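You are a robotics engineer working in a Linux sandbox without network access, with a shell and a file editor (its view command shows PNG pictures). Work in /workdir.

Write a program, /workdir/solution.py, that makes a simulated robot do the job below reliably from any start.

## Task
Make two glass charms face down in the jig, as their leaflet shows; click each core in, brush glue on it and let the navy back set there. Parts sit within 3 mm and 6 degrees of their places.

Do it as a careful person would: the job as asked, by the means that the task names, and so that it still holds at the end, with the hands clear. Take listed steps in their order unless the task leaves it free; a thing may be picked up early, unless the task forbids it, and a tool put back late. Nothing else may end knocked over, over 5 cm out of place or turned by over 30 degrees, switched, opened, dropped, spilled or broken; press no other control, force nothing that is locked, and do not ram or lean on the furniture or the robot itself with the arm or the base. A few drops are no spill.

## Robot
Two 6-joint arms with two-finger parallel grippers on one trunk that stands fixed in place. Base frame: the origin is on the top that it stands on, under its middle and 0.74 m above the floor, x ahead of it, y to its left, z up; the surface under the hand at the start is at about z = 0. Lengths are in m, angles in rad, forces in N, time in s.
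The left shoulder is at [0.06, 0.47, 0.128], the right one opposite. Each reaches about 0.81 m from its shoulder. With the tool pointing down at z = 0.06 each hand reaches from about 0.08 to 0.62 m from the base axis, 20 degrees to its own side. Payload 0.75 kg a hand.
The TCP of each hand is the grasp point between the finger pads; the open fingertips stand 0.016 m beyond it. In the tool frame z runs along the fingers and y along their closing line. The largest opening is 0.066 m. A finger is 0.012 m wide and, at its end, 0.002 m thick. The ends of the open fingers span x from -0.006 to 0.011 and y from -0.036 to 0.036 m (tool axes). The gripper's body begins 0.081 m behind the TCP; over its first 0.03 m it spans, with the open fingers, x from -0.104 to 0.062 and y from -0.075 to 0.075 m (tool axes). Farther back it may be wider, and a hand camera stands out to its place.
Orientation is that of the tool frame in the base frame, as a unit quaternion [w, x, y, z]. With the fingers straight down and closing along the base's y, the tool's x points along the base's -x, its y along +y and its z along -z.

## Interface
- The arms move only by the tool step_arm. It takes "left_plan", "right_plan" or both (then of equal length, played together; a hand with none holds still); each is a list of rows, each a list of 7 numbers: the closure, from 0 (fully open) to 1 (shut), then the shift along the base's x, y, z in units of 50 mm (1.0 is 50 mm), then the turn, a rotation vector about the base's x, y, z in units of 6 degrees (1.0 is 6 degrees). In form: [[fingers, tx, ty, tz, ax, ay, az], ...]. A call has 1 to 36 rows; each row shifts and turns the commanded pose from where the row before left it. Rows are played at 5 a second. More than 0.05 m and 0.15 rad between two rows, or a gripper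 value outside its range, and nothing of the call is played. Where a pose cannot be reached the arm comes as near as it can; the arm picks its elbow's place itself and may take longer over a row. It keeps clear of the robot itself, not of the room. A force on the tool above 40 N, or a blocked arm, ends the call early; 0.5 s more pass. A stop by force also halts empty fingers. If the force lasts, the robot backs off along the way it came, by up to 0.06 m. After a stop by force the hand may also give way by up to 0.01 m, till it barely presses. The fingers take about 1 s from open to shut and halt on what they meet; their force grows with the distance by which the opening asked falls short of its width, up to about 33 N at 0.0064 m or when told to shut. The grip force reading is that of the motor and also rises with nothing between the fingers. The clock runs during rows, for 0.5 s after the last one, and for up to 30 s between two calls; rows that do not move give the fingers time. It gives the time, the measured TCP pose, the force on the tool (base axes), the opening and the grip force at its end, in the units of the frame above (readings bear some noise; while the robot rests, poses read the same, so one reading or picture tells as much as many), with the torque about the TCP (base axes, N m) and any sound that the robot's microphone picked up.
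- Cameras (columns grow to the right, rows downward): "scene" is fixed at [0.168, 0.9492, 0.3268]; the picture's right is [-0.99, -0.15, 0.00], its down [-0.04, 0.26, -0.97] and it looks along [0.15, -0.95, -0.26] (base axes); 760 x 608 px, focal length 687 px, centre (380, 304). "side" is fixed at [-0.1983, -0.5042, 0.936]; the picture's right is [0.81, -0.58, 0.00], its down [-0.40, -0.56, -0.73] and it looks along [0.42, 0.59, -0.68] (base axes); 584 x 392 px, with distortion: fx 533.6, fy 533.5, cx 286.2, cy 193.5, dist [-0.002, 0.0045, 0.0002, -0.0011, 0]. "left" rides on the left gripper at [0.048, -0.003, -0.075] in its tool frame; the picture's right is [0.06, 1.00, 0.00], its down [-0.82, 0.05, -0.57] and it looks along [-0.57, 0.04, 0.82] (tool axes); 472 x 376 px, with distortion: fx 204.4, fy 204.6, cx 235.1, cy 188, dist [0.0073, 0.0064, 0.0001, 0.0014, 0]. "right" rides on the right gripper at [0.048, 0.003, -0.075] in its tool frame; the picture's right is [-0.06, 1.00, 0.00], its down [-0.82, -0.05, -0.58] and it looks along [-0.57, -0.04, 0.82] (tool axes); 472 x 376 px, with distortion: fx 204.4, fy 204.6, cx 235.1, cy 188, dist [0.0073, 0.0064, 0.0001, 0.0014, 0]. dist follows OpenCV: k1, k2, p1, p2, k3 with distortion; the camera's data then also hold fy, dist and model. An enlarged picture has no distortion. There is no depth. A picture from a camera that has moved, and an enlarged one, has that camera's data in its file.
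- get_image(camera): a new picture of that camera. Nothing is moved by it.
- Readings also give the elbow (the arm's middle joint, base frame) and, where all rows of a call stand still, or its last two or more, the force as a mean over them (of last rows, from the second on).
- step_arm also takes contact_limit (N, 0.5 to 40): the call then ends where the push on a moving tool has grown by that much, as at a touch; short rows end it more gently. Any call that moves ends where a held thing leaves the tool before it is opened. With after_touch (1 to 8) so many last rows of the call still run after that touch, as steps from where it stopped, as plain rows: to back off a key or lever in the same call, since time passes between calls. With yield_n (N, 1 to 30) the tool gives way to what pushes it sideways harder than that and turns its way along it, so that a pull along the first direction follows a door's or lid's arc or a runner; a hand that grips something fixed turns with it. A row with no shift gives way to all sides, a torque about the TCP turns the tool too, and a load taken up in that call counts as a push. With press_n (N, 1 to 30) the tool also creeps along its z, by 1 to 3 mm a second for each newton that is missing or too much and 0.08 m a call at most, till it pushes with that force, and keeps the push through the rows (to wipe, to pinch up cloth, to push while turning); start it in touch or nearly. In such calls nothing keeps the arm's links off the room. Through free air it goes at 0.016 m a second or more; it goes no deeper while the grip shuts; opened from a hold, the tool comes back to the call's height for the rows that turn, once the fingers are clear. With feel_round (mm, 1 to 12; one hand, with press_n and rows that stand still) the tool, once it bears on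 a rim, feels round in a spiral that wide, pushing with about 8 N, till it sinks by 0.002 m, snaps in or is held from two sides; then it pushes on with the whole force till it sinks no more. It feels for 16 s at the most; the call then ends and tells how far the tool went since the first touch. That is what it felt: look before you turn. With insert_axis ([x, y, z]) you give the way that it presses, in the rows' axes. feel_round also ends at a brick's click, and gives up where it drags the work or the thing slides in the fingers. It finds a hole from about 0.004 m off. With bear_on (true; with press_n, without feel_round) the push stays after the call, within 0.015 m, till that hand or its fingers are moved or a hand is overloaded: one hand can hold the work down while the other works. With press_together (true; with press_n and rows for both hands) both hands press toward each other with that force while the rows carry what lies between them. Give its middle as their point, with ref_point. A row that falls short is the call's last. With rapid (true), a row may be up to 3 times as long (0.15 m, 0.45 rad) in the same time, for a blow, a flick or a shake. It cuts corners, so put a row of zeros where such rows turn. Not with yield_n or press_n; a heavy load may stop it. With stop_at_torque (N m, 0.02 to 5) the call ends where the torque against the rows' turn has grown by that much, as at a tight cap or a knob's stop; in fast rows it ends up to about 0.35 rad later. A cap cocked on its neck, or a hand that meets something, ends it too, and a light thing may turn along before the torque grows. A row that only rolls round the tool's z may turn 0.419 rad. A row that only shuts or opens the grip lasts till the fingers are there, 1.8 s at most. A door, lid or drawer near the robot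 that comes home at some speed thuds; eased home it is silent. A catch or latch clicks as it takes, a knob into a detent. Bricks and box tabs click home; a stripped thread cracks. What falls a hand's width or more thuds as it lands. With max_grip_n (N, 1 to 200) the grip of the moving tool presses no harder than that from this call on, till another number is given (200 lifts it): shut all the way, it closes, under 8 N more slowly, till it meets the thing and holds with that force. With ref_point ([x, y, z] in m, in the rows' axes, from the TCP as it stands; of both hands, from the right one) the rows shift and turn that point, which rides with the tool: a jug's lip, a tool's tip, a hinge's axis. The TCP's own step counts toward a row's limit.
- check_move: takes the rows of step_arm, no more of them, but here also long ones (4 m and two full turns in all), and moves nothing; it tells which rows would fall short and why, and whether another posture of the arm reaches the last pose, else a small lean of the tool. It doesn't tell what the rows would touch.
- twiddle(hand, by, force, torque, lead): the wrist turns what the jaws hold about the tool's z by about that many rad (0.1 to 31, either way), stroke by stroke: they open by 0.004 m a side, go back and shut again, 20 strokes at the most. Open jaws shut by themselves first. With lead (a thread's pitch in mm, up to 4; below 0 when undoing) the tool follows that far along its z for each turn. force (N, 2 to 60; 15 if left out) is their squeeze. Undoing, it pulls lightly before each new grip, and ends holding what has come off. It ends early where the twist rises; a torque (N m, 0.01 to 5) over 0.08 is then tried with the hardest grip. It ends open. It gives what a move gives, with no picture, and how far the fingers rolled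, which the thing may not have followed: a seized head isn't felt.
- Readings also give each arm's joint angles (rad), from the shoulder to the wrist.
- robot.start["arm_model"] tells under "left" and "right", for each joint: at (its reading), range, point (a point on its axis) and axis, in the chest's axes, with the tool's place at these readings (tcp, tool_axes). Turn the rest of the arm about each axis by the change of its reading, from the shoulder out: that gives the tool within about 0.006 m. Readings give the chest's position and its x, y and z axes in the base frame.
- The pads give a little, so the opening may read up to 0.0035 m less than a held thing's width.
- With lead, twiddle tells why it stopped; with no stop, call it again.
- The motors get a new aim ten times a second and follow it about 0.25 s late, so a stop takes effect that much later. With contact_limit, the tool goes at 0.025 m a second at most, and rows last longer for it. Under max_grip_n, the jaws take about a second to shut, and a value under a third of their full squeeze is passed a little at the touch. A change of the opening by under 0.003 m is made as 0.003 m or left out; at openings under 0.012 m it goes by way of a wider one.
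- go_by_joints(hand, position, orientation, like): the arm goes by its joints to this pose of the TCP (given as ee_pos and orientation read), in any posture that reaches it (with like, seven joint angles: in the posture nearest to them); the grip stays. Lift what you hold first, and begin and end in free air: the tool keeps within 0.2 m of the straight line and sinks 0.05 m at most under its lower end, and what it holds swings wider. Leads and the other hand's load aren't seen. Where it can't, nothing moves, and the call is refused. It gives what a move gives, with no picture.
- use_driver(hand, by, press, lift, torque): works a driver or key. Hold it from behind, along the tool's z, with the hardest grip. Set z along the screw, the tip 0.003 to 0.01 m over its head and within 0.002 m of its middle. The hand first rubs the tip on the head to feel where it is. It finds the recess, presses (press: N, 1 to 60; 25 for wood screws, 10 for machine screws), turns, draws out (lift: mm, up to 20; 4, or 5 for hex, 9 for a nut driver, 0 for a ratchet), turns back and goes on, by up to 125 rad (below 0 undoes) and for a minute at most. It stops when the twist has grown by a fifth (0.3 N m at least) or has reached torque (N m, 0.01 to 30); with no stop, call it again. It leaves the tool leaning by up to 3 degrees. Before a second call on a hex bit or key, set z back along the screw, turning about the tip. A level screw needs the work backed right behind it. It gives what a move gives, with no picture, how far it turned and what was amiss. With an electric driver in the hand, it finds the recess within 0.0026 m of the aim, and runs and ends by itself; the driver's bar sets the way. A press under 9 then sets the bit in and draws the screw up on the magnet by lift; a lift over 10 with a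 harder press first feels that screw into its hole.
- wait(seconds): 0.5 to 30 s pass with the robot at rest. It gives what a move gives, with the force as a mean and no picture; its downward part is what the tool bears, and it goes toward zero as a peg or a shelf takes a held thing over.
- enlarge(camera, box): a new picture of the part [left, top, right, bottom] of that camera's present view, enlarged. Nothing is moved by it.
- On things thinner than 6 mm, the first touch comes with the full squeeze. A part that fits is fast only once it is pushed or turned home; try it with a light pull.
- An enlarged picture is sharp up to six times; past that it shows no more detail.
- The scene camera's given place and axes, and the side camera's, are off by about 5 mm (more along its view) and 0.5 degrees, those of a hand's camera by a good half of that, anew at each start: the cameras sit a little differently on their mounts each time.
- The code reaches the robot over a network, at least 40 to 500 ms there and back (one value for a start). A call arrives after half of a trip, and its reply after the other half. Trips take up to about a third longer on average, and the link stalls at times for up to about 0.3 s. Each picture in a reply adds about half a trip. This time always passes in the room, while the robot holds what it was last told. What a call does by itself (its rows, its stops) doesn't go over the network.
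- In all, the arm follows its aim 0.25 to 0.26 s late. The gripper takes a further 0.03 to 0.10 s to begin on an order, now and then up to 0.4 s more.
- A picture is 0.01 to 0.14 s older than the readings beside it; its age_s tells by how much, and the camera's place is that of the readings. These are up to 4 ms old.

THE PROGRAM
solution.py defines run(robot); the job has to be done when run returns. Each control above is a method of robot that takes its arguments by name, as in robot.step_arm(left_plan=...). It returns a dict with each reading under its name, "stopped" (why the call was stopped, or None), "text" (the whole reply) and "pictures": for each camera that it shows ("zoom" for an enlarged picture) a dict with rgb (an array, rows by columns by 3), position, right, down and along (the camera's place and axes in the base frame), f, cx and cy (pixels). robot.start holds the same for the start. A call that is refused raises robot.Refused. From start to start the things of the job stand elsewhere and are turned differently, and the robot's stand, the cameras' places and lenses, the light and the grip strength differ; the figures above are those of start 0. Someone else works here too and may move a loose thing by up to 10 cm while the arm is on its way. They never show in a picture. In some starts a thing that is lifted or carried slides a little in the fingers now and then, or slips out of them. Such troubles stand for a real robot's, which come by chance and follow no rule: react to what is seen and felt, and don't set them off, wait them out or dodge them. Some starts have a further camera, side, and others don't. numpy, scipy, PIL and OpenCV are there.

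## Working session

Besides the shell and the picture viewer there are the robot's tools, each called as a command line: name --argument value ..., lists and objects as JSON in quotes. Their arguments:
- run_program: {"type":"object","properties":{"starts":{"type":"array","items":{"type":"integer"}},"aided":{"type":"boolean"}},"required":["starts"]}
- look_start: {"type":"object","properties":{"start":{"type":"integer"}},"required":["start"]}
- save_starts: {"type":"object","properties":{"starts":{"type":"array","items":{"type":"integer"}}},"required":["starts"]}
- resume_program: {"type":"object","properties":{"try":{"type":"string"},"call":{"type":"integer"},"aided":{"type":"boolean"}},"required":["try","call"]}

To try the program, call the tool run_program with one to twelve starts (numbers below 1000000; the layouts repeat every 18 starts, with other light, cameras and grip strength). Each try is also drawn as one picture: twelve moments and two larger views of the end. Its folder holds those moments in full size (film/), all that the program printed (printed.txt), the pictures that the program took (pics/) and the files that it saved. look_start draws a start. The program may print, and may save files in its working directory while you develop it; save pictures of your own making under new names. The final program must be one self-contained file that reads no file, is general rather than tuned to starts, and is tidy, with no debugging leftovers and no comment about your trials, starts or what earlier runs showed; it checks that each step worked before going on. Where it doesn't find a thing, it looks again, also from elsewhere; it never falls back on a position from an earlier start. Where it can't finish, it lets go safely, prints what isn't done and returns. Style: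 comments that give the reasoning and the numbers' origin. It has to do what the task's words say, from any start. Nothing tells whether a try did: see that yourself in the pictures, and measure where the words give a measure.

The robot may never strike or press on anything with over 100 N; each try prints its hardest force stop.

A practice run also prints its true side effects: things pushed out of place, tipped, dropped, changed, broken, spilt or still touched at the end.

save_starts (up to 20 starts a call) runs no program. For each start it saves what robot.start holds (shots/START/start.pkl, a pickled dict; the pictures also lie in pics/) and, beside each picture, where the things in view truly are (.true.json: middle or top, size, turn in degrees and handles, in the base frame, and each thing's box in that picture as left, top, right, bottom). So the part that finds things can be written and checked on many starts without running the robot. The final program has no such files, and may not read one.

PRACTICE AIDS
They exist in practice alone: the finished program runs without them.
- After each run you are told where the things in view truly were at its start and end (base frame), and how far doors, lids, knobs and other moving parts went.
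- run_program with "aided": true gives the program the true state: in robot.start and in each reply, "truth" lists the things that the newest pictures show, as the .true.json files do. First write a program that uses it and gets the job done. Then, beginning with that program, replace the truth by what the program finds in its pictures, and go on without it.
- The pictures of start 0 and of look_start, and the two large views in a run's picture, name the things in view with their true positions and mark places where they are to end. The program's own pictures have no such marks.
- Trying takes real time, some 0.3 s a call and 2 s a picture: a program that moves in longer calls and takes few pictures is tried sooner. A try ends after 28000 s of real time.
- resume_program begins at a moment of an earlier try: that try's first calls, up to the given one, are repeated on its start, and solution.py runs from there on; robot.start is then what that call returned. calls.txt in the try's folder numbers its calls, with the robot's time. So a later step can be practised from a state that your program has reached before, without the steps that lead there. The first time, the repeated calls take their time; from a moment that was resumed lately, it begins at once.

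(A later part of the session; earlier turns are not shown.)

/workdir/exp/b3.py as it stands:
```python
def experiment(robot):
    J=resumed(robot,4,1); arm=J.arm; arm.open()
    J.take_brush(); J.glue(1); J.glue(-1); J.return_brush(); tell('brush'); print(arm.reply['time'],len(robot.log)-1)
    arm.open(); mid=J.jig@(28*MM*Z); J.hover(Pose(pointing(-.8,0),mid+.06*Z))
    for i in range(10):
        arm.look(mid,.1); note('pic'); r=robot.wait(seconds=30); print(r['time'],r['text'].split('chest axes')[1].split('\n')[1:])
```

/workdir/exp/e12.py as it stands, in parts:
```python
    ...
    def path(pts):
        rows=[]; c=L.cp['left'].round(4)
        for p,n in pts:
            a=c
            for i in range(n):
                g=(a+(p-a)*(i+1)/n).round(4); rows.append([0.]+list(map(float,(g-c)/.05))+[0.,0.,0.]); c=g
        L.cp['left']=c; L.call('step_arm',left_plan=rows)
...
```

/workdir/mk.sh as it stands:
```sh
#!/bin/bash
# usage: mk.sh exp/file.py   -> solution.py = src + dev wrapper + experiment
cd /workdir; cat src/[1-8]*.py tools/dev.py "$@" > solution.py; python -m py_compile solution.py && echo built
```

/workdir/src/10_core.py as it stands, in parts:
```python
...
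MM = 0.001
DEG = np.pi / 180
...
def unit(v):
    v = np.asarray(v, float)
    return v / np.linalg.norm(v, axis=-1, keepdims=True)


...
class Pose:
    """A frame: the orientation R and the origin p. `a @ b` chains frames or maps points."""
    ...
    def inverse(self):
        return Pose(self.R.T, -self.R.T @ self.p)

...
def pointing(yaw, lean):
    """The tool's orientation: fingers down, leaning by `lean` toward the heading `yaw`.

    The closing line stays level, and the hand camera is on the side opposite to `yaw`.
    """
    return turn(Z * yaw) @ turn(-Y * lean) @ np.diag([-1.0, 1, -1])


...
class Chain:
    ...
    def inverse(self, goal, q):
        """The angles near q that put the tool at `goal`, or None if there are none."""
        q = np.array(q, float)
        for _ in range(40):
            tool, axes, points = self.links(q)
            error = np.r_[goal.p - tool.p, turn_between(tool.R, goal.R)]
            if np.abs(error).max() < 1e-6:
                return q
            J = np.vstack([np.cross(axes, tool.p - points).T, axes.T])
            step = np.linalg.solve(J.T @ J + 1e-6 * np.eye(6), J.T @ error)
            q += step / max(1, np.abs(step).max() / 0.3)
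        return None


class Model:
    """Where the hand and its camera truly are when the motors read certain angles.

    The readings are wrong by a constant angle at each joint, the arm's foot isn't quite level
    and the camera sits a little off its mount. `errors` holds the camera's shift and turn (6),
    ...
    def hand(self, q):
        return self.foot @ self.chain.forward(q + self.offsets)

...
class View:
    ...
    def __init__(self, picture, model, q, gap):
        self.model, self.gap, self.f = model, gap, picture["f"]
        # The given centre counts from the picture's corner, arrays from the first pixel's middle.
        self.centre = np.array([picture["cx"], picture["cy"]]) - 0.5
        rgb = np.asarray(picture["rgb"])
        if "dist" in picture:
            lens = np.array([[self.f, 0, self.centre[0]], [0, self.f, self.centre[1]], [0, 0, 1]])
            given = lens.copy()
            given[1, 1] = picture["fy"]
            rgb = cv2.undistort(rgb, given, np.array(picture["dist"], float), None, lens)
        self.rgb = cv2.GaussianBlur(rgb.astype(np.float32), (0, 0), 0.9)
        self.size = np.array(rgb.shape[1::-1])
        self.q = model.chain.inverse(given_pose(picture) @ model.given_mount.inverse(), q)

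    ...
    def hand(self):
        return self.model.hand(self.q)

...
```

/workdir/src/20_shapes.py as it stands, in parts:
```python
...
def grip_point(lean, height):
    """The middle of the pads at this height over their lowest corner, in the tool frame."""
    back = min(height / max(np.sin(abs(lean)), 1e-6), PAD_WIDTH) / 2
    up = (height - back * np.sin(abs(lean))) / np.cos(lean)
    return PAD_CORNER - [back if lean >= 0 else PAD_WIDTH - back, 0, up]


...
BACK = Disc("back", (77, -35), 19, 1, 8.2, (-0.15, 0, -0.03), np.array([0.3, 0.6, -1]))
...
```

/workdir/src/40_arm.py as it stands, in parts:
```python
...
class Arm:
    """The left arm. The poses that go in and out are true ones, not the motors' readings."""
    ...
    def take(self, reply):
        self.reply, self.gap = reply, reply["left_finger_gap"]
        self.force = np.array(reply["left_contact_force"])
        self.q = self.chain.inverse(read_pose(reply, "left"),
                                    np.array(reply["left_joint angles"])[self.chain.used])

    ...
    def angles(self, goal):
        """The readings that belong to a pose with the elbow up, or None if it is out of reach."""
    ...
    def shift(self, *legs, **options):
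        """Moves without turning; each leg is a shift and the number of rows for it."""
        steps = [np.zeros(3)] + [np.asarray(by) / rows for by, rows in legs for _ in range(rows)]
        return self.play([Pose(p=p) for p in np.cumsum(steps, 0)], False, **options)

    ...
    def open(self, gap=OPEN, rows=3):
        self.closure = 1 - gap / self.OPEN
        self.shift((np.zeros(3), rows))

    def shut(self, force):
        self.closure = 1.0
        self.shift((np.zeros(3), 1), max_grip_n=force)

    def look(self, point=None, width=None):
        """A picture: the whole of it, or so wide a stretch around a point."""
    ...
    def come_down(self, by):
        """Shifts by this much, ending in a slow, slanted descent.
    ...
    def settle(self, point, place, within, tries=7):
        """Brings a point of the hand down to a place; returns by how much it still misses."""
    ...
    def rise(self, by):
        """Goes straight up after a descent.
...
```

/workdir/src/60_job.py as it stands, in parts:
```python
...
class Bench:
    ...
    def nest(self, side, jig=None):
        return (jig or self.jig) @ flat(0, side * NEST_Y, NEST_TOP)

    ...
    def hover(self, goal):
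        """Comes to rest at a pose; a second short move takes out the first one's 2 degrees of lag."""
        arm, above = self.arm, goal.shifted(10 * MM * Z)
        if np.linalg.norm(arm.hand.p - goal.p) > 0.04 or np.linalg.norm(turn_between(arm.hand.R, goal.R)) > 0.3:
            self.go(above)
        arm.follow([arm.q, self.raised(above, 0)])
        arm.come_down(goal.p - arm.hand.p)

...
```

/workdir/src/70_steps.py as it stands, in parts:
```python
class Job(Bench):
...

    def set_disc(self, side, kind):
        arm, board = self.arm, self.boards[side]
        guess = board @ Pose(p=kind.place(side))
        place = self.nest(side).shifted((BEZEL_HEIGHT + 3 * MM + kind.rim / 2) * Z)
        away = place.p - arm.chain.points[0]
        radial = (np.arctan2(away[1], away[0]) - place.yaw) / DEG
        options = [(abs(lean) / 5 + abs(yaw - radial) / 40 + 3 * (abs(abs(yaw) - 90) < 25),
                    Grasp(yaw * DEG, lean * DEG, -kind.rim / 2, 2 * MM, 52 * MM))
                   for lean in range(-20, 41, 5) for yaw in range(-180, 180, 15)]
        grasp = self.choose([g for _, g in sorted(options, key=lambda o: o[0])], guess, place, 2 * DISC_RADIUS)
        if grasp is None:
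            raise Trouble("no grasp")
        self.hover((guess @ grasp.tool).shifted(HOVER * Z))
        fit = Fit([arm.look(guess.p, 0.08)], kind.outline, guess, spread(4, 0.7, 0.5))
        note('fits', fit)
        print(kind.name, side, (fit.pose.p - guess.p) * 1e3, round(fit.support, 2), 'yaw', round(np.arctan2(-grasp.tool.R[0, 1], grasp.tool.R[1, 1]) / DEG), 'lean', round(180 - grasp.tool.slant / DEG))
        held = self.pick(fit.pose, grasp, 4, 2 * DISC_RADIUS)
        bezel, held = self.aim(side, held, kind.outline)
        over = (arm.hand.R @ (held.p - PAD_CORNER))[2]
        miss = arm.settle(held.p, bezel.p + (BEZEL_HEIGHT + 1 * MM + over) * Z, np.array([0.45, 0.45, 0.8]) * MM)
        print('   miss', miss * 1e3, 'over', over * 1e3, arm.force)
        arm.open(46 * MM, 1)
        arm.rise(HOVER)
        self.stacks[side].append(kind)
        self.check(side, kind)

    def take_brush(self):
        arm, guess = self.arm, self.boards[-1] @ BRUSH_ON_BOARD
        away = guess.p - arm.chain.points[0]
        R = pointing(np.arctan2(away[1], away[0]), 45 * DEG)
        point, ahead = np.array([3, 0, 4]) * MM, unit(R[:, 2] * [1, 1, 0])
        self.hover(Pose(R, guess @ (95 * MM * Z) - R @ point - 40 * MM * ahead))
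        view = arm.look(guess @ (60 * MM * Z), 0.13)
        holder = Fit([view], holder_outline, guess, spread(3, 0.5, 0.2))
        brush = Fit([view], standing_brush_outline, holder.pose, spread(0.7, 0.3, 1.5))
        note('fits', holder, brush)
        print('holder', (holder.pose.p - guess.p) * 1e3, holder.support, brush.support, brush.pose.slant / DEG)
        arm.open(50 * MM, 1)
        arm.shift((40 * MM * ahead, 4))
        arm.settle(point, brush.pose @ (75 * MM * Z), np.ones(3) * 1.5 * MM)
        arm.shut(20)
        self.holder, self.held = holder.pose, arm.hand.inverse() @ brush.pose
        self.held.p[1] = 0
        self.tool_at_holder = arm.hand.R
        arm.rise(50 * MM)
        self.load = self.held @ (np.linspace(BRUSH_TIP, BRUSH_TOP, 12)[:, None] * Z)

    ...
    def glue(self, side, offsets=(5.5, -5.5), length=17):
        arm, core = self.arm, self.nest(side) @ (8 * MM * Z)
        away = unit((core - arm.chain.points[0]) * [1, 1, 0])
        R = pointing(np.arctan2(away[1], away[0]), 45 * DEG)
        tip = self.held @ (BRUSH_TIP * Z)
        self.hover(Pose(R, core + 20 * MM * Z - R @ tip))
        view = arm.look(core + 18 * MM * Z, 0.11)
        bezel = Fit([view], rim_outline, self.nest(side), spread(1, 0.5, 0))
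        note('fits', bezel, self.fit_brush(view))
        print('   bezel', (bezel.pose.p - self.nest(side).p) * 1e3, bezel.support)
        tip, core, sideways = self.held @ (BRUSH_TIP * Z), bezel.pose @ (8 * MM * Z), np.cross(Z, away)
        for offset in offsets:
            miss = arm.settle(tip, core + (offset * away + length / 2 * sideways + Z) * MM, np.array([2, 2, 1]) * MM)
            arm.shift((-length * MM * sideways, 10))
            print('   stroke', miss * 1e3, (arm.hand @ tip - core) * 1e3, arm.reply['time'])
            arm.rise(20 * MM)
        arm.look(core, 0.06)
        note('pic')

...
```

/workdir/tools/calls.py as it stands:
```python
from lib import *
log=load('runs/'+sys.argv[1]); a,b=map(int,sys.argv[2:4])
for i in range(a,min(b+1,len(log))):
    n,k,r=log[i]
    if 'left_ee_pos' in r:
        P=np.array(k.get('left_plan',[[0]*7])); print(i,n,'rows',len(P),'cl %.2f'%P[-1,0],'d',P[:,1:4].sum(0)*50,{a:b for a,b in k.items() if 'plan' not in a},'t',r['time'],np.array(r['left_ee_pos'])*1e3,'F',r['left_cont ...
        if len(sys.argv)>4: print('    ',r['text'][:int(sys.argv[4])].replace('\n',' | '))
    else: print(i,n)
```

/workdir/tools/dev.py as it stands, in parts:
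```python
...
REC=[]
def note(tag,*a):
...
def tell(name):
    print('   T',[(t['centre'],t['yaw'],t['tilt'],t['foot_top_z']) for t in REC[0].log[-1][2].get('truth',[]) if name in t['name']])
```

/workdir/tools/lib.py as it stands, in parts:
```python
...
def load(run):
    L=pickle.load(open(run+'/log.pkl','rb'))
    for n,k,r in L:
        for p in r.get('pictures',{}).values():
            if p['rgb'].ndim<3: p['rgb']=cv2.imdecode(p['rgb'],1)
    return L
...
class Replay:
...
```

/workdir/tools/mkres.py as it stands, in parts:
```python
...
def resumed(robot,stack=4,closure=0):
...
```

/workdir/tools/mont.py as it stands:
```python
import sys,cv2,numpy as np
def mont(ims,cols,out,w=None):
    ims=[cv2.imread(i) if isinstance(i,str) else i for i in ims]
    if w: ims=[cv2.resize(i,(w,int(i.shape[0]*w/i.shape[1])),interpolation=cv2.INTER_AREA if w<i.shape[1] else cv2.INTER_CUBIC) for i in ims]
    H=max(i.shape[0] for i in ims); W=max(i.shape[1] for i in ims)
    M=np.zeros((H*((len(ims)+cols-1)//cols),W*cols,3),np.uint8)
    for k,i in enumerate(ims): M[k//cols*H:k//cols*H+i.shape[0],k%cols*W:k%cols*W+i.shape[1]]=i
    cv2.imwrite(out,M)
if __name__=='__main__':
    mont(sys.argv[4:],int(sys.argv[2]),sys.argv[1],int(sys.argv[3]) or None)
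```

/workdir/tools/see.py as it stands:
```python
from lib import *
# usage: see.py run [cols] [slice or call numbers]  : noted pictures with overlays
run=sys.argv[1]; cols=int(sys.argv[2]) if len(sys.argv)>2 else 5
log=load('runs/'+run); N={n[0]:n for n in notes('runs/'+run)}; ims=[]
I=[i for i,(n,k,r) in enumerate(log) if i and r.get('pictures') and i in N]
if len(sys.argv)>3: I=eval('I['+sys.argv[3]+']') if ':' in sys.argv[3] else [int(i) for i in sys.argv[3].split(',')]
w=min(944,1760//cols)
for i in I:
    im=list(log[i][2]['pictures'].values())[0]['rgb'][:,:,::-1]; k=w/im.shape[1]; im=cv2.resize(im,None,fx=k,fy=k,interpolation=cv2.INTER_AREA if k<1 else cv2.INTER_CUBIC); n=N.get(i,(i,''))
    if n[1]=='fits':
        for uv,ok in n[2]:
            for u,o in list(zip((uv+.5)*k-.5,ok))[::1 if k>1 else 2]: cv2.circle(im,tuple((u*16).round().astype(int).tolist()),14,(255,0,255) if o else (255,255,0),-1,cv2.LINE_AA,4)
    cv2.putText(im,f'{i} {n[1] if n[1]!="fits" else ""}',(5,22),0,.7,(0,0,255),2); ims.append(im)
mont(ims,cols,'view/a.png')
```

View /workdir/view/a.png

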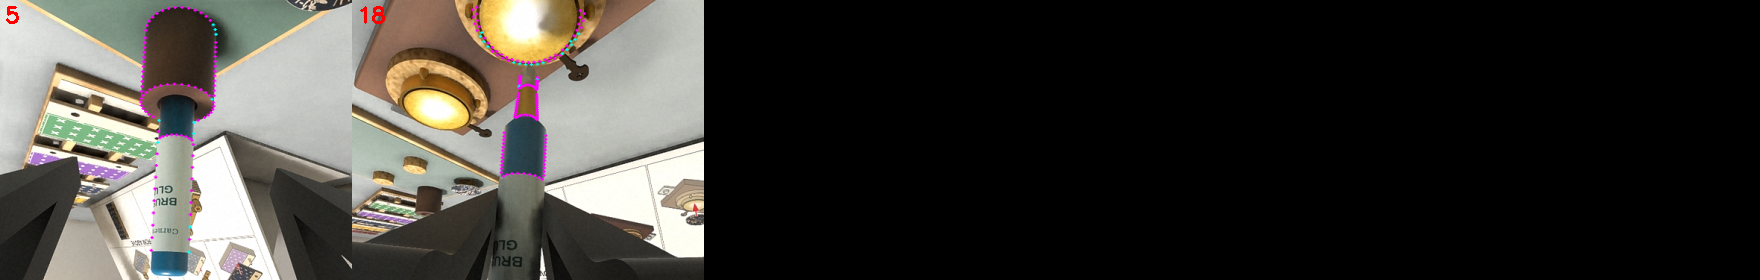

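```bash
cd /workdir && python - <<'E'
import sys; sys.path.insert(0,'tools')
from lib import *
log=load('runs/023_start15')
for i in range(17,31):
    r=log[i][2]
    if 'left_ee_pos' in r: print(i,r['left_joint angles'],np.array(r['left_ee_pos'])*1e3,r['time'])
a=Arm(Replay(log))
for lean in(15,20,25,30,35,40,45):
    out=[]
    for p,z in(((.28,.24),.085),((.3,.2),.089),((.345,.11),.089),((.38,-.08),.075),((.38,-.08),.135),((.46,-.06),.075),((.46,-.06),.135)):
        w=np.array(p)-[.06,.47]; R=pointing(np.arctan2(w[1],w[0]),lean*DEG); q=a.angles(Pose(R,(*p,z))); out.append(None if q is None else q[[2,4]].round(2).tolist())
    print(lean,out)
E
```

```text
17 [0.853, -0.316, 0.0, 2.536, 0.061, 0.106, -0.031] [287.8 207.1 113.1] 635.5
19 [0.82, -0.26, 0.0, 2.553, 0.731, 0.045, -0.721] [294.4 209.3  97.3] 640.3
20 [0.81, -0.265, 0.0, 2.557, 0.827, 0.054, -0.826] [295.2 211.5  98.1] 644.5
21 [0.873, -0.258, 0.0, 2.562, 0.557, 0.016, -0.511] [283.7 200.4  96.8] 647.4
22 [0.897, -0.328, 0.0, 2.524, -0.237, 0.126, 0.3] [282.7 200.4 120.2] 649.5
23 [0.822, -0.337, 0.0, 2.587, 0.665, 0.047, -0.653] [287.7 216.2 110.9] 653.8
24 [0.81, -0.318, 0.0, 2.611, 1.41, 0.037, -1.407] [286.9 221.1 100.1] 658.0
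25 [0.803, -0.316, 0.0, 2.613, 1.627, 0.042, -1.635] [288.2 221.5 100.4] 659.4
26 [0.799, -0.314, 0.0, 2.616, 1.73, 0.044, -1.737] [288.6 222.4  99.4] 660.5
27 [0.796, -0.316, 0.0, 2.616, 1.712, 0.045, -1.721] [289.3 223.3  99.4] 661.6
28 [0.796, -0.318, 0.0, 2.616, 1.613, 0.045, -1.618] [288.8 223.7  99.3] 662.7
29 [0.789, -0.325, 0.0, 2.616, 1.395, 0.054, -1.403] [288.5 225.  100.2] 664.0
30 [0.866, -0.328, 0.0, 2.616, 1.204, 0.002, -1.164] [277.9 213.5 103.1] 666.9
15 [[2.28, 0.76], [2.12, 0.79], [1.73, 0.89], [0.44, 1.42], None, None, None]
20 [[2.34, 0.66], [2.19, 0.68], [1.81, 0.77], [0.73, 1.18], [0.46, 1.42], None, None]
25 [[2.41, 0.54], [2.26, 0.56], [1.89, 0.64], [0.92, 1.0], [0.74, 1.19], [0.6, 1.15], None]
30 [[2.47, 0.43], [2.32, 0.44], [1.97, 0.51], [1.06, 0.83], [0.92, 1.0], [0.82, 0.94], [0.62, 1.14]]
35 [[2.53, 0.3], [2.39, 0.31], [2.04, 0.37], [1.18, 0.67], [1.07, 0.84], [0.97, 0.77], [0.83, 0.94]]
40 [[2.6, 0.17], [2.45, 0.18], [2.11, 0.24], [1.29, 0.52], [1.19, 0.68], [1.1, 0.6], [0.99, 0.76]]
45 [[2.66, 0.04], [2.51, 0.04], [2.17, 0.1], [1.38, 0.37], [1.29, 0.52], [1.21, 0.44], [1.11, 0.6]]
```

```bash
cd /workdir && python - <<'E'
p='src/10_core.py'; s=open(p).read()
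s=s.replace('''            q += step / max(1, np.abs(step).max() / 0.3)
        return None
''','''            q += step / max(1, np.abs(step).max() / 0.3)
        return None

    def refined(self, tool, q):
        """Read angles are rounded more coarsely than the read pose; this makes them agree."""
        finer = self.inverse(tool, q)
        return q if finer is None else finer
''').replace("self.q = model.chain.inverse(given_pose","self.q = model.chain.refined(given_pose")
open(p,'w').write(s)
p='src/40_arm.py'; s=open(p).read()
s=s.replace("self.q = self.chain.inverse(read_pose","self.q = self.chain.refined(read_pose")
open(p,'w').write(s)
p='src/70_steps.py'; s=open(p).read()
s=s.replace("away[0]), 45 * DEG)\n        point","away[0]), 30 * DEG)\n        point").replace("45 * DEG)\n        tip","27 * DEG)\n        tip").replace("75 * MM * Z","70 * MM * Z")
s=s.replace("core + 20 * MM * Z - R @ tip","core + 20 * MM * Z - 8 * MM * away - R @ tip")
open(p,'w').write(s)
E
python tools/mkres.py 020_start15 exp/b3.py >/dev/null
```

```text
(no output)
```

resume_program --try "020_start15" --call 242 --aided true

```text
start 15: the program ran to its end; ended at 1050 s after 75 calls; force stops 0; side effects: none; picture: runs/024_start15/film.png
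truly, at the start (base frame, m): brass bezel middle [0.417, 0.176, 0.004], turned 149.0 degrees; glass cabochon middle [0.22, 0.432, 0.018], turned -110.0 degrees; picture disc middle [0.27, 0.339, 0.019], turned -110.0 degrees; navy card back middle [0.338, 0.314, 0.019], turned -110.0 degrees; brass bezel middle [0.148, 0.194, 0.004], turned -136.0 degrees; glass cabochon middle [0.228, -0.063, 0.018], turned -100.0 degrees; picture disc middle [0.319, -0.008, 0.019], turned -100.0 degrees; navy card back middle [0.39, -0.02, 0.019], turned -100.0 degrees; inked core middle [0.295, 0.404, 0.02], turned -110.0 degrees; inked core middle [0.307, -0.077, 0.02], turned -100.0 degrees; album page middle [0.375, -0.463, 0.017], turned -90.0 degrees; album page middle [0.375, -0.551, 0.017], turned -90.0 degrees; album front cover middle [0.375, -0.375, 0.018], turned -90.0 degrees; album leaflet middle [0.559, -0.375, 0.133], turned -90.0 degrees; page board middle [0.375, -0.375, 0.008], turned -90.0 degrees; nut board middle [0.245, -0.525, 0.004], turned -90.0 degrees
truly, at the end (base frame, m): brass bezel middle [0.294, 0.12, 0.024], turned -90.0 degrees; glass cabochon middle [0.284, 0.2, 0.02], turned -91.0 degrees; picture disc middle [0.284, 0.201, 0.024], turned -91.0 degrees; navy card back middle [0.338, 0.314, 0.019], turned -110.0 degrees; brass bezel middle [0.294, 0.2, 0.024], turned -92.0 degrees; picture disc middle [0.284, 0.12, 0.024], turned -91.0 degrees; navy card back middle [0.389, -0.02, 0.019], turned -100.0 degrees; inked core middle [0.284, 0.2, 0.026], turned -91.0 degrees; inked core middle [0.284, 0.12, 0.026], turned -90.0 degrees; album page middle [0.375, -0.463, 0.017], turned -90.0 degrees; album page middle [0.375, -0.551, 0.017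], turned -90.0 degrees; album front cover middle [0.375, -0.375, 0.018], turned -90.0 degrees; album leaflet middle [0.559, -0.375, 0.133], turned -90.0 degrees; page board middle [0.375, -0.375, 0.008], turned -90.0 degrees; right layer board middle [0.308, -0.041, 0.022], turned -100.0 degrees; left layer board middle [0.278, 0.373, 0.009], turned -110.0 degrees
holder [-0.25 -0.41 -0.79] 0.9202898550724637 0.8181818181818182 0.6669636991318559
   brush tip moved [0.15 0.02 2.35] 0.91
   bezel [ 0.22 -0.93 -1.9 ] 0.6354166666666666
   stroke [-0.11  0.76 -0.49] [ -2.74 -10.45   0.21] 643.0
   stroke [-0.36 -0.13 -0.96] [-10.75  -1.2    0.07] 660.7
   brush tip moved [ 0.27 -0.24 -1.43] 0.87
   bezel [-0.34  0.03  0.11] 0.9270833333333334
   stroke [-0.18  0.19  0.87] [-3.47 -9.09 -0.13] 682.1
   stroke [0.07 0.64 0.16] [-9.38  0.71 -0.53] 704.1
   brush tip moved [0.02 0.15 1.43] 0.91
holder [-0.18  0.36  0.12] 0.9145299145299145
   miss [-0.05 -0.32 -0.15] [-0.76 -0.63 43.46] 0.1316326831586274 [ 3.4 -2.5  4.8]
   back 0.8787878787878788 2.329797767662667
   T [([0.369, -0.087, 0.068], -106.0, 4, [0.014, 0.123])]
726.0 51
767.5 []
798.8 []
830.2 []
861.5 []
893.0 []
924.3 []
955.7 []
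987.1 []
1018.4 []
1049.8 []
```

```bash
cd /workdir && python tools/see.py 024_start15 5
```

```text
(no output)
```

View /workdir/view/a.png

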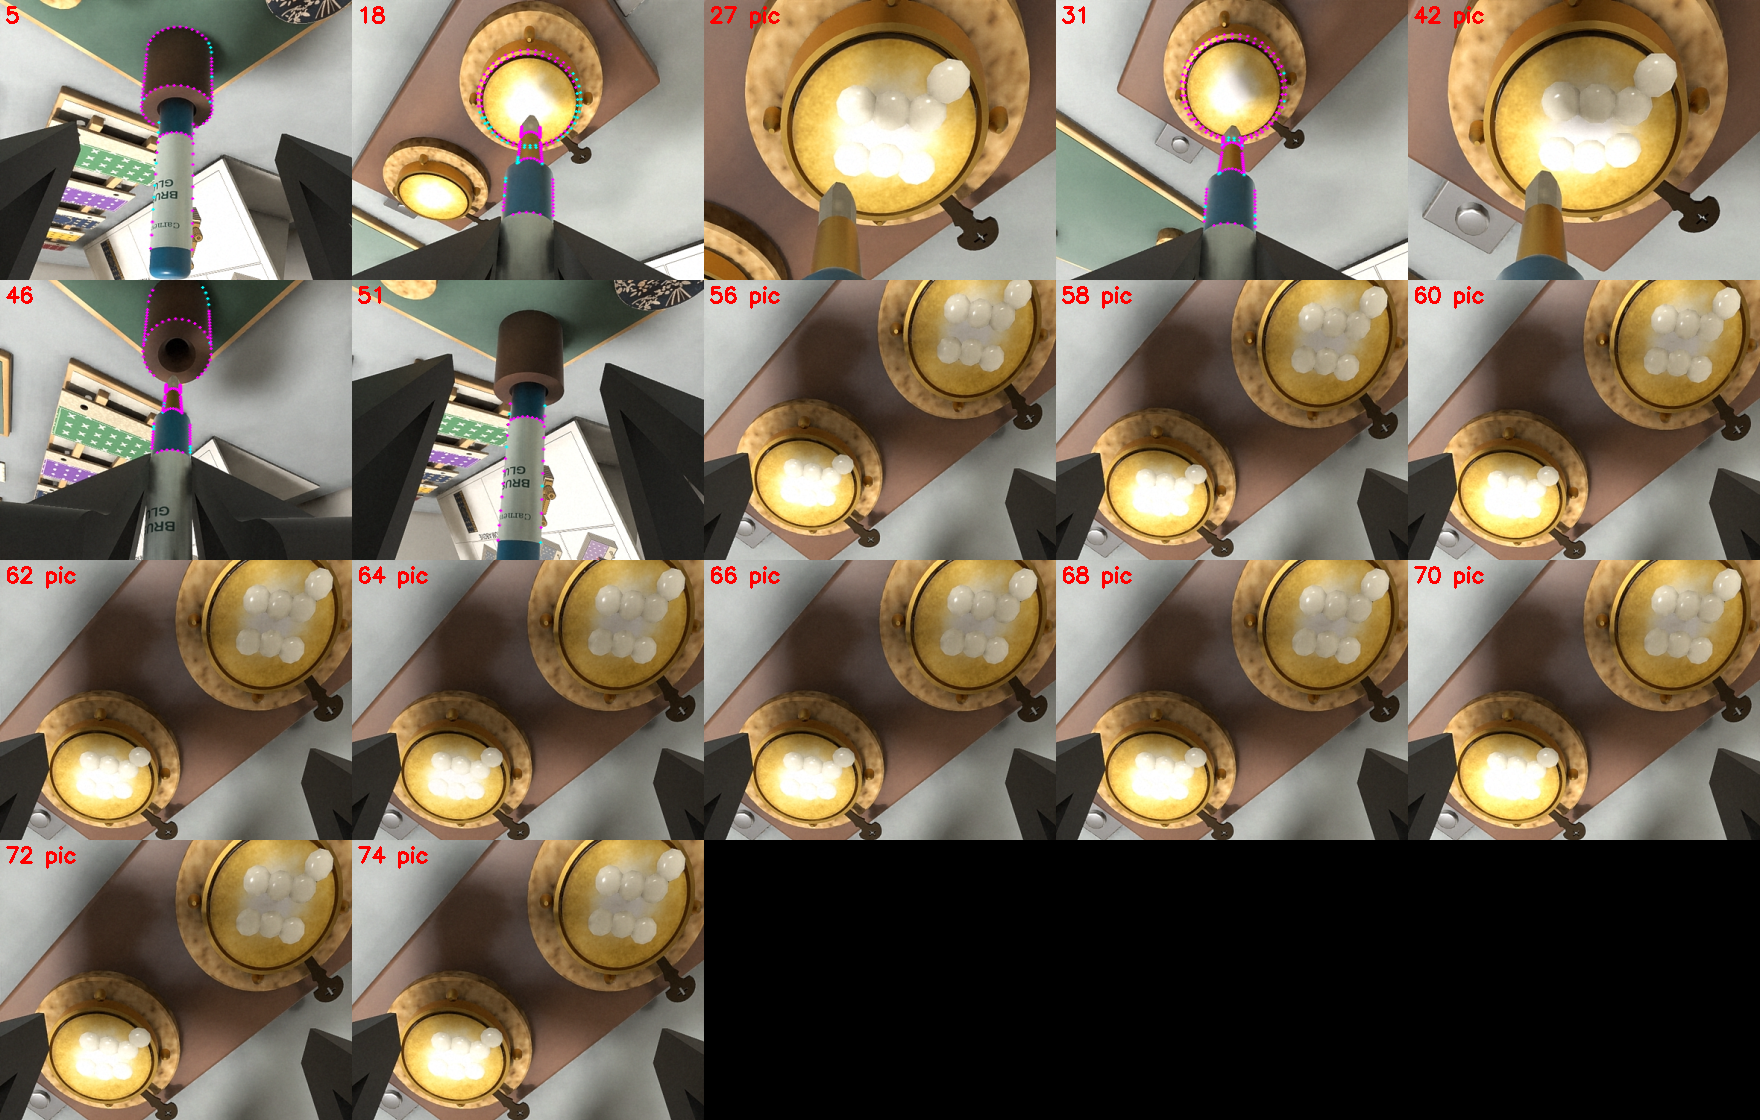

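```bash
cd /workdir && sed -n '240,246p;292,296p' runs/024_start15/calls.txt; tail -2 runs/024_start15/calls.txt; cat > exp/b4.py <<'E'
def drag(J,side,by=6):
    arm=J.arm; arm.shut(30); nest=J.nest(side); away=unit((nest.p-arm.chain.points[0])*[1,1,0]); pt=grip_point(0,0)
    J.hover(Pose(pointing(np.arctan2(away[1],away[0]),0),nest.p+.04*Z))
    arm.settle(pt,nest@(12*MM*Z),np.ones(3)*1.5*MM); arm.shift((-5*MM*Z,8)); t=arm.reply['time']; p=arm.hand@pt; f=arm.force
    arm.shift((-(by+3)*MM*np.cross(Z,away),10)); print('drag at',t,(p-nest.p)*1e3,f,(arm.hand@pt-p)*1e3,arm.force,arm.reply['text'].split('chest axes')[1].split('\n')[1:]); arm.rise(.03); arm.open(); arm.look(nest.p,.08); note('pic'); tell('navy')
def experiment(robot):
    J=resumed(robot,4,.25); arm=J.arm; arm.open()
    J.set_disc(1,BACK); print('placed',arm.reply['time'],len(robot.log)-1); tell('navy'); drag(J,1)
    J.set_disc(-1,BACK); print('placed',arm.reply['time'],len(robot.log)-1); tell('navy'); robot.wait(seconds=30); robot.wait(seconds=30); drag(J,-1); drag(J,1)
E
python tools/mkres.py 020_start15 exp/b4.py >/dev/null
```

```text
240 584.5 s step_arm
241 584.9 s enlarge
242 586.9 s step_arm
243 589.2 s step_arm
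244 591.5 s step_arm
245 592.5 s step_arm
246 596.8 s step_arm
292 726.0 s step_arm
293 726.3 s enlarge
294 728.1 s step_arm
295 730.8 s step_arm
296 731.9 s step_arm
316 1018.8 s enlarge
317 1049.8 s wait
```

resume_program --try "024_start15" --call 293 --aided true

```text
start 15: the program ran to its end; ended at 964 s after 73 calls; force stops 0; side effects: none; picture: runs/025_start15/film.png
truly, at the start (base frame, m): brass bezel middle [0.417, 0.176, 0.004], turned 149.0 degrees; glass cabochon middle [0.22, 0.432, 0.018], turned -110.0 degrees; picture disc middle [0.27, 0.339, 0.019], turned -110.0 degrees; navy card back middle [0.338, 0.314, 0.019], turned -110.0 degrees; brass bezel middle [0.148, 0.194, 0.004], turned -136.0 degrees; glass cabochon middle [0.228, -0.063, 0.018], turned -100.0 degrees; picture disc middle [0.319, -0.008, 0.019], turned -100.0 degrees; navy card back middle [0.39, -0.02, 0.019], turned -100.0 degrees; inked core middle [0.295, 0.404, 0.02], turned -110.0 degrees; inked core middle [0.307, -0.077, 0.02], turned -100.0 degrees; album page middle [0.375, -0.463, 0.017], turned -90.0 degrees; album page middle [0.375, -0.551, 0.017], turned -90.0 degrees; album front cover middle [0.375, -0.375, 0.018], turned -90.0 degrees; album leaflet middle [0.559, -0.375, 0.133], turned -90.0 degrees; page board middle [0.375, -0.375, 0.008], turned -90.0 degrees; nut board middle [0.245, -0.525, 0.004], turned -90.0 degrees
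truly, at the end (base frame, m): brass bezel middle [0.294, 0.12, 0.024], turned -89.0 degrees; picture disc middle [0.284, 0.2, 0.024], turned -91.0 degrees; navy card back middle [0.285, 0.2, 0.028], turned -91.0 degrees; brass bezel middle [0.294, 0.199, 0.024], turned -92.0 degrees; picture disc middle [0.284, 0.12, 0.024], turned -90.0 degrees; navy card back middle [0.283, 0.12, 0.028], turned -89.0 degrees; inked core middle [0.284, 0.199, 0.026], turned -91.0 degrees; inked core middle [0.284, 0.12, 0.026], turned -89.0 degrees; album page middle [0.375, -0.463, 0.017], turned -90.0 degrees; left layer board middle [0.278, 0.373, 0.009], turned -110.0 degrees; album page middle [0.375, -0.551, 0.017], turned -90.0 degrees; album front cover middle [0.375, -0.375, 0.018], turned -90.0 degrees; sample charm middle [0.364, 0.379, 0.014], turned -110.0 degrees; album leaflet middle [0.559, -0.375, 0.133], turned -90.0 degrees; page board middle [0.375, -0.375, 0.008], turned -90.0 degrees; right layer board middle [0.308, -0.041, 0.022], turned -100.0 degrees
back 1 [-0.29  0.54  1.23] 1.0 yaw -45 lean 0
   pick miss [ 0.3  -0.65 -0.12] gap 0.0372
   rose [ 1.12  0.4  37.19] [ 0.   26.43 14.71  0.    6.9   0.  ]
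   bezel on nest [-0.71  0.31 -0.  ] 0.96
   jig [0.14 0.19 0.28] 0.87 held moved [-0.06  0.06  0.06] [ 0.01 -0.28 -0.  ] 0.42
   miss [-0.36 -0.4   0.02] over 3.9780420436468353 [ 0.9 -1.2  5. ]
   after: bezel [-0.54  0.18 -0.  ] 0.76 tab -1 0.54
   TRUE pic(284,201 y-91 t0 z24) nav(285,200 y-91 t0 z29) bra(294,200 y-92 t0 z28) ink(284,200 y-91 t0 z28)
placed 777.9 21
   T [([0.285, 0.2, 0.028], -91.0, 0, [0.028, 0.029]), ([0.389, -0.02, 0.019], -100.0, 0, [0.018, 0.019])]
drag at 792.3 [ 0.05 -0.57  8.66] [ 0.   0.9 14.6] [-0.24 -0.6  -0.05] [ 6.1  5.2 13.8] []
   T [([0.285, 0.2, 0.028], -91.0, 0, [0.028, 0.029]), ([0.389, -0.02, 0.019], -100.0, 0, [0.018, 0.019])]
back -1 [-0.07  0.28  0.49] 0.99 yaw -60 lean 20
   pick miss [0.53 0.12 0.64] gap 0.0372
   rose [ 1.08 -1.18 33.63] [ 0.   33.75 12.1   0.    6.05  0.  ]
   bezel on nest [-0.46  0.27 -0.  ] 0.94
   jig [-0.03  0.27  0.43] 0.92 held moved [-0.38 -0.    0.09] [-0.06  2.4   0.  ] 0.24
   miss [-0.02  0.21  0.15] over 5.547901488839857 [0.9 1.2 5.1]
   after: bezel [ 0.18  0.56 -0.  ] 0.8 tab 2 0.53
   TRUE bra(294,121 y-89 t0 z28) pic(285,121 y-90 t0 z24) nav(284,121 y-89 t0 z29) ink(285,121 y-89 t0 z28)
placed 854.0 51
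   T [([0.285, 0.2, 0.028], -91.0, 0, [0.028, 0.029]), ([0.284, 0.121, 0.028], -89.0, 0, [0.028, 0.029])]
drag at 931.9 [ 0.89 -0.54  8.52] [ 4.1 -4.7 10.4] [-1.19 -0.99  0.03] [6.7 0.8 9.1] []
   T [([0.285, 0.2, 0.028], -91.0, 0, [0.028, 0.029]), ([0.283, 0.12, 0.028], -89.0, 0, [0.028, 0.029])]
drag at 955.8 [ 0.08 -1.1   8.72] [ 2.  -0.6 11.2] [-0.13 -0.13 -0.02] [10.9  1.4 13.4] []
   T [([0.285, 0.2, 0.028], -91.0, 0, [0.028, 0.029]), ([0.283, 0.12, 0.028], -89.0, 0, [0.028, 0.029])]
```

```bash
cd /workdir && cat > exp/shear.py <<'E'
def shear(J,side,wait=0):
    arm=J.arm; nest=J.nest(side); away=unit((nest.p-arm.chain.points[0])*[1,1,0]); pt=grip_point(0,0)
    if wait: REC[0].wait(seconds=wait)
    J.hover(Pose(pointing(np.arctan2(away[1],away[0]),0),nest.p+.04*Z)); z=8.2
    for k in range(5):
        arm.open(48*MM,1); arm.settle(pt,nest@(z*MM*Z),np.array([1.5,1.5,.3])*MM); arm.shut(4); print('  gap',arm.gap,(arm.hand@pt-nest.p)*1e3)
        if .035<arm.gap<.039: break
        z+=.3 if arm.gap>.039 else -.3
    t=arm.reply['time']; p=arm.hand@pt
    for k in range(3):
        arm.shift((-4*MM*np.cross(Z,away),5)); print('shear at',t,(arm.hand@pt-p)*1e3,arm.force,arm.gap,arm.reply['text'].split('chest axes')[1].split('\n')[1:])
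    arm.open(48*MM,1); arm.rise(.03); arm.open(); arm.look(nest.p,.08); note('pic'); tell('navy'); tell('core')
E
cat > exp/b5.py <<'E'
def experiment(robot):
    J=resumed(robot,4,0); arm=J.arm; arm.open()
    J.stacks[1].append(BACK); print('now',arm.reply['time']); shear(J,1)
E
python tools/mkres.py 020_start15 exp/shear.py exp/b5.py >/dev/null; python tools/calls.py 025_start15 14 21; sed -n '310,315p' runs/025_start15/calls.txt
```

```text
14 enlarge
15 step_arm rows 17 cl 1.00 d [-25.   23.2 -28.4] {} t 764.0 [282.9 198.7  47.4] F [3.5, -3.4, 3.7] 0.0372 4.2  
16 step_arm rows 17 cl 1.00 d [1.3 0.6 0. ] {} t 768.2 [284.7 198.9  49. ] F [1.2, -0.6, 5.4] 0.0372 4.4  
17 step_arm rows 17 cl 1.00 d [-0.3  0.2 -0.9] {} t 772.5 [284.6 199.7  47.4] F [0.9, -1.2, 5.0] 0.0372 3.4  
18 step_arm rows 1 cl 0.30 d [0. 0. 0.] {} t 773.7 [283.2 199.1  46.3] F [-0.7, 0.5, 2.5] 0.0462 0.1  
19 step_arm rows 8 cl 0.30 d [ 3.1 -3.6 49.8] {} t 776.2 [284.3 198.1  83.1] F [0.9, 0.7, -7.5] 0.0462 0.2  
20 step_arm rows 2 cl 0.00 d [0. 0. 0.] {} t 777.9 [284.4 197.6  84.2] F [2.7, -1.6, -4.3] 0.066 0.0  
21 enlarge
310 772.5 s step_arm
311 773.7 s step_arm
312 776.2 s step_arm
313 777.9 s step_arm
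314 778.2 s enlarge
315 780.2 s step_arm
```

resume_program --try "025_start15" --call 313 --aided true

```text
start 15: the program ran to its end; ended at 829 s after 20 calls; force stops 0; side effects: none; picture: runs/026_start15/film.png
truly, at the start (base frame, m): brass bezel middle [0.417, 0.176, 0.004], turned 149.0 degrees; glass cabochon middle [0.22, 0.432, 0.018], turned -110.0 degrees; picture disc middle [0.27, 0.339, 0.019], turned -110.0 degrees; navy card back middle [0.338, 0.314, 0.019], turned -110.0 degrees; brass bezel middle [0.148, 0.194, 0.004], turned -136.0 degrees; glass cabochon middle [0.228, -0.063, 0.018], turned -100.0 degrees; picture disc middle [0.319, -0.008, 0.019], turned -100.0 degrees; navy card back middle [0.39, -0.02, 0.019], turned -100.0 degrees; inked core middle [0.295, 0.404, 0.02], turned -110.0 degrees; inked core middle [0.307, -0.077, 0.02], turned -100.0 degrees; album page middle [0.375, -0.463, 0.017], turned -90.0 degrees; album page middle [0.375, -0.551, 0.017], turned -90.0 degrees; album front cover middle [0.375, -0.375, 0.018], turned -90.0 degrees; album leaflet middle [0.559, -0.375, 0.133], turned -90.0 degrees; page board middle [0.375, -0.375, 0.008], turned -90.0 degrees; nut board middle [0.245, -0.525, 0.004], turned -90.0 degrees
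truly, at the end (base frame, m): brass bezel middle [0.294, 0.12, 0.024], turned -90.0 degrees; picture disc middle [0.284, 0.2, 0.024], turned -82.0 degrees; navy card back middle [0.284, 0.2, 0.028], turned -82.0 degrees; brass bezel middle [0.293, 0.201, 0.024], turned -82.0 degrees; navy card back middle [0.389, -0.02, 0.019], turned -100.0 degrees; inked core middle [0.284, 0.2, 0.026], turned -81.0 degrees; inked core middle [0.284, 0.12, 0.026], turned -90.0 degrees; album page middle [0.375, -0.463, 0.017], turned -90.0 degrees; left layer board middle [0.278, 0.373, 0.009], turned -110.0 degrees; album page middle [0.375, -0.551, 0.017], turned -90.0 degrees; album front cover middle [0.375, -0.375, 0.018], turned -90.0 degrees; sample charm middle [0.364, 0.379, 0.014], turned -110.0 degrees; album leaflet middle [0.559, -0.375, 0.133], turned -90.0 degrees; page board middle [0.375, -0.375, 0.008], turned -90.0 degrees; right layer board middle [0.308, -0.041, 0.022], turned -100.0 degrees; nut board middle [0.245, -0.525, 0.004], turned -90.0 degrees
now 779.3
  gap 0.042 [-0.47  0.82  6.43]
  gap 0.037 [-0.67 -0.3   7.36]
shear at 817.3 [-0.06  0.01  0.03] [2.9 2.  6.7] 0.0372 []
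shear at 817.3 [-0.12 -0.13  0.08] [5.8 3.8 6.9] 0.037 []
shear at 817.3 [-0.43 -0.25  0.23] [10.7  3.4  8.1] 0.0372 []
   T [([0.284, 0.2, 0.028], -82.0, 0, [0.028, 0.029]), ([0.389, -0.02, 0.019], -100.0, 0, [0.018, 0.019])]
   T [([0.284, 0.2, 0.026], -81.0, 0, [0.025, 0.028]), ([0.284, 0.12, 0.026], -90.0, 0, [0.025, 0.028])]
```

```bash
cd /workdir && sed -i 's/def set_disc(self, side, kind):/def set_disc(self, side, kind, off=0):/; s/miss = arm.settle(held.p, bezel.p + (BEZEL_HEIGHT + 1 \* MM + over) \* Z/miss = arm.settle(held.p, off * arm.hand.R[:, 1] + bezel.p + (BEZEL_HEIGHT + 1 * MM + over) * Z/; s/^        arm.open(46 \* MM, 1)/        if off: return\n        arm.open(46 * MM, 1)/' src/70_steps.py && cat > exp/shear.py <<'E'
def shear(J,side,wait):
    arm=J.arm; nest=J.nest(side); J.set_disc(side,BACK,5.5*MM); J.stacks[side].append(BACK); arm.open(rows=1); t0=arm.reply['time']; pt=grip_point(0,0)
    arm.come_down(nest@(5*MM*Z)-arm.hand@pt); arm.look(nest.p,.08); note('pic'); tell('navy')
    while wait>0: REC[0].wait(seconds=min(30,wait)); wait-=30
    arm.shut(7); print('TEST after',arm.reply['time']-t0,'gap',arm.gap,(arm.hand@pt-nest.p)*1e3,arm.reply['text'].split('chest axes')[1].split('\n')[1:]); arm.look(nest.p,.08); note('pic'); tell('navy'); tell('core')
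    arm.open(rows=1); arm.rise(.03)
E
cat > exp/b5.py <<'E'
def experiment(robot):
    J=resumed(robot,4,0); arm=J.arm; arm.open()
    shear(J,1,30); shear(J,-1,0)
E
python tools/mkres.py 020_start15 exp/shear.py exp/b5.py >/dev/null
```

```text
(no output)
```

resume_program --try "024_start15" --call 317 --aided true

```text
start 15: the program ran to its end; ended at 1200 s after 49 calls; force stops 0; side effects: none; picture: runs/027_start15/film.png
truly, at the start (base frame, m): brass bezel middle [0.417, 0.176, 0.004], turned 149.0 degrees; glass cabochon middle [0.22, 0.432, 0.018], turned -110.0 degrees; picture disc middle [0.27, 0.339, 0.019], turned -110.0 degrees; navy card back middle [0.338, 0.314, 0.019], turned -110.0 degrees; brass bezel middle [0.148, 0.194, 0.004], turned -136.0 degrees; glass cabochon middle [0.228, -0.063, 0.018], turned -100.0 degrees; picture disc middle [0.319, -0.008, 0.019], turned -100.0 degrees; navy card back middle [0.39, -0.02, 0.019], turned -100.0 degrees; inked core middle [0.295, 0.404, 0.02], turned -110.0 degrees; inked core middle [0.307, -0.077, 0.02], turned -100.0 degrees; album page middle [0.375, -0.463, 0.017], turned -90.0 degrees; album page middle [0.375, -0.551, 0.017], turned -90.0 degrees; album front cover middle [0.375, -0.375, 0.018], turned -90.0 degrees; album leaflet middle [0.559, -0.375, 0.133], turned -90.0 degrees; page board middle [0.375, -0.375, 0.008], turned -90.0 degrees; nut board middle [0.245, -0.525, 0.004], turned -90.0 degrees
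truly, at the end (base frame, m): brass bezel middle [0.293, 0.12, 0.024], turned -90.0 degrees; navy card back middle [0.288, 0.204, 0.028], turned -91.0 degrees; brass bezel middle [0.294, 0.2, 0.024], turned -92.0 degrees; navy card back middle [0.286, 0.122, 0.028], turned -90.0 degrees; inked core middle [0.284, 0.2, 0.026], turned -91.0 degrees; inked core middle [0.284, 0.12, 0.026], turned -90.0 degrees; right layer board middle [0.308, -0.041, 0.022], turned -100.0 degrees; album page middle [0.375, -0.463, 0.017], turned -90.0 degrees; album page middle [0.375, -0.551, 0.017], turned -90.0 degrees; album front cover middle [0.375, -0.375, 0.018], turned -90.0 degrees; album leaflet middle [0.559, -0.375, 0.133], turned -90.0 degrees; brush glue middle [0.369, -0.087, 0.068], turned -106.0 degrees; page board middle [0.375, -0.375, 0.008], turned -90.0 degrees; nut board middle [0.245, -0.525, 0.004], turned -90.0 degrees; album page middle [0.375, -0.287, 0.017], turned -90.0 degrees; left layer board middle [0.278, 0.373, 0.009], turned -110.0 degrees
back 1 [-0.43  0.47  1.13] 1.0 yaw -45 lean 0
   pick miss [-0.26  0.39 -0.6 ] gap 0.0372
   rose [ 2.51 -0.89 37.26] [ 0.   27.7  13.07  0.    7.09  0.  ]
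   bezel on nest [-0.71  0.31 -0.  ] 0.95
   jig [ 0.05 -0.04  0.25] 0.81 held moved [ 0.03 -0.03  0.9 ] [-0.04  2.36  0.  ] 0.48
   miss [ 0.37  0.22 -0.6 ] over 2.2861377414950526 [ 0.5 -1.4  4.3]
   T [([0.288, 0.204, 0.028], -91.0, 0, [0.028, 0.029]), ([0.389, -0.02, 0.019], -100.0, 0, [0.018, 0.019])]
TEST after 37.90000000000009 gap 0.052 [-1.18  1.02  2.89] []
   T [([0.288, 0.204, 0.028], -91.0, 0, [0.028, 0.029]), ([0.389, -0.02, 0.019], -100.0, 0, [0.018, 0.019])]
   T [([0.284, 0.2, 0.026], -91.0, 0, [0.025, 0.028]), ([0.284, 0.12, 0.026], -90.0, 0, [0.025, 0.028])]
back -1 [-0.17  0.14  0.4 ] 1.0 yaw -60 lean 20
   pick miss [-0.22 -0.15 -0.36] gap 0.0372
   rose [ 0.21 -0.82 31.66] [ 0.   32.35  9.75  0.    5.66  0.  ]
   bezel on nest [-0.45  0.25 -0.  ] 0.92
   jig [0.17 0.24 0.32] 0.94 held moved [-0.43  0.06 -0.35] [-0.3   3.03  0.  ] 0.27
   miss [ 0.31 -0.34  0.27] over 5.546824394541095 [ 1.8 -2.1  4.2]
   T [([0.288, 0.204, 0.028], -91.0, 0, [0.028, 0.029]), ([0.289, 0.124, 0.028], -89.0, 0, [0.028, 0.029])]
TEST after 7.5 gap 0.042 [-0.67 -0.34  4.18] []
   T [([0.288, 0.204, 0.028], -91.0, 0, [0.028, 0.029]), ([0.286, 0.122, 0.028], -90.0, 0, [0.028, 0.029])]
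   T [([0.284, 0.2, 0.026], -91.0, 0, [0.025, 0.028]), ([0.284, 0.12, 0.026], -90.0, 0, [0.025, 0.028])]
```

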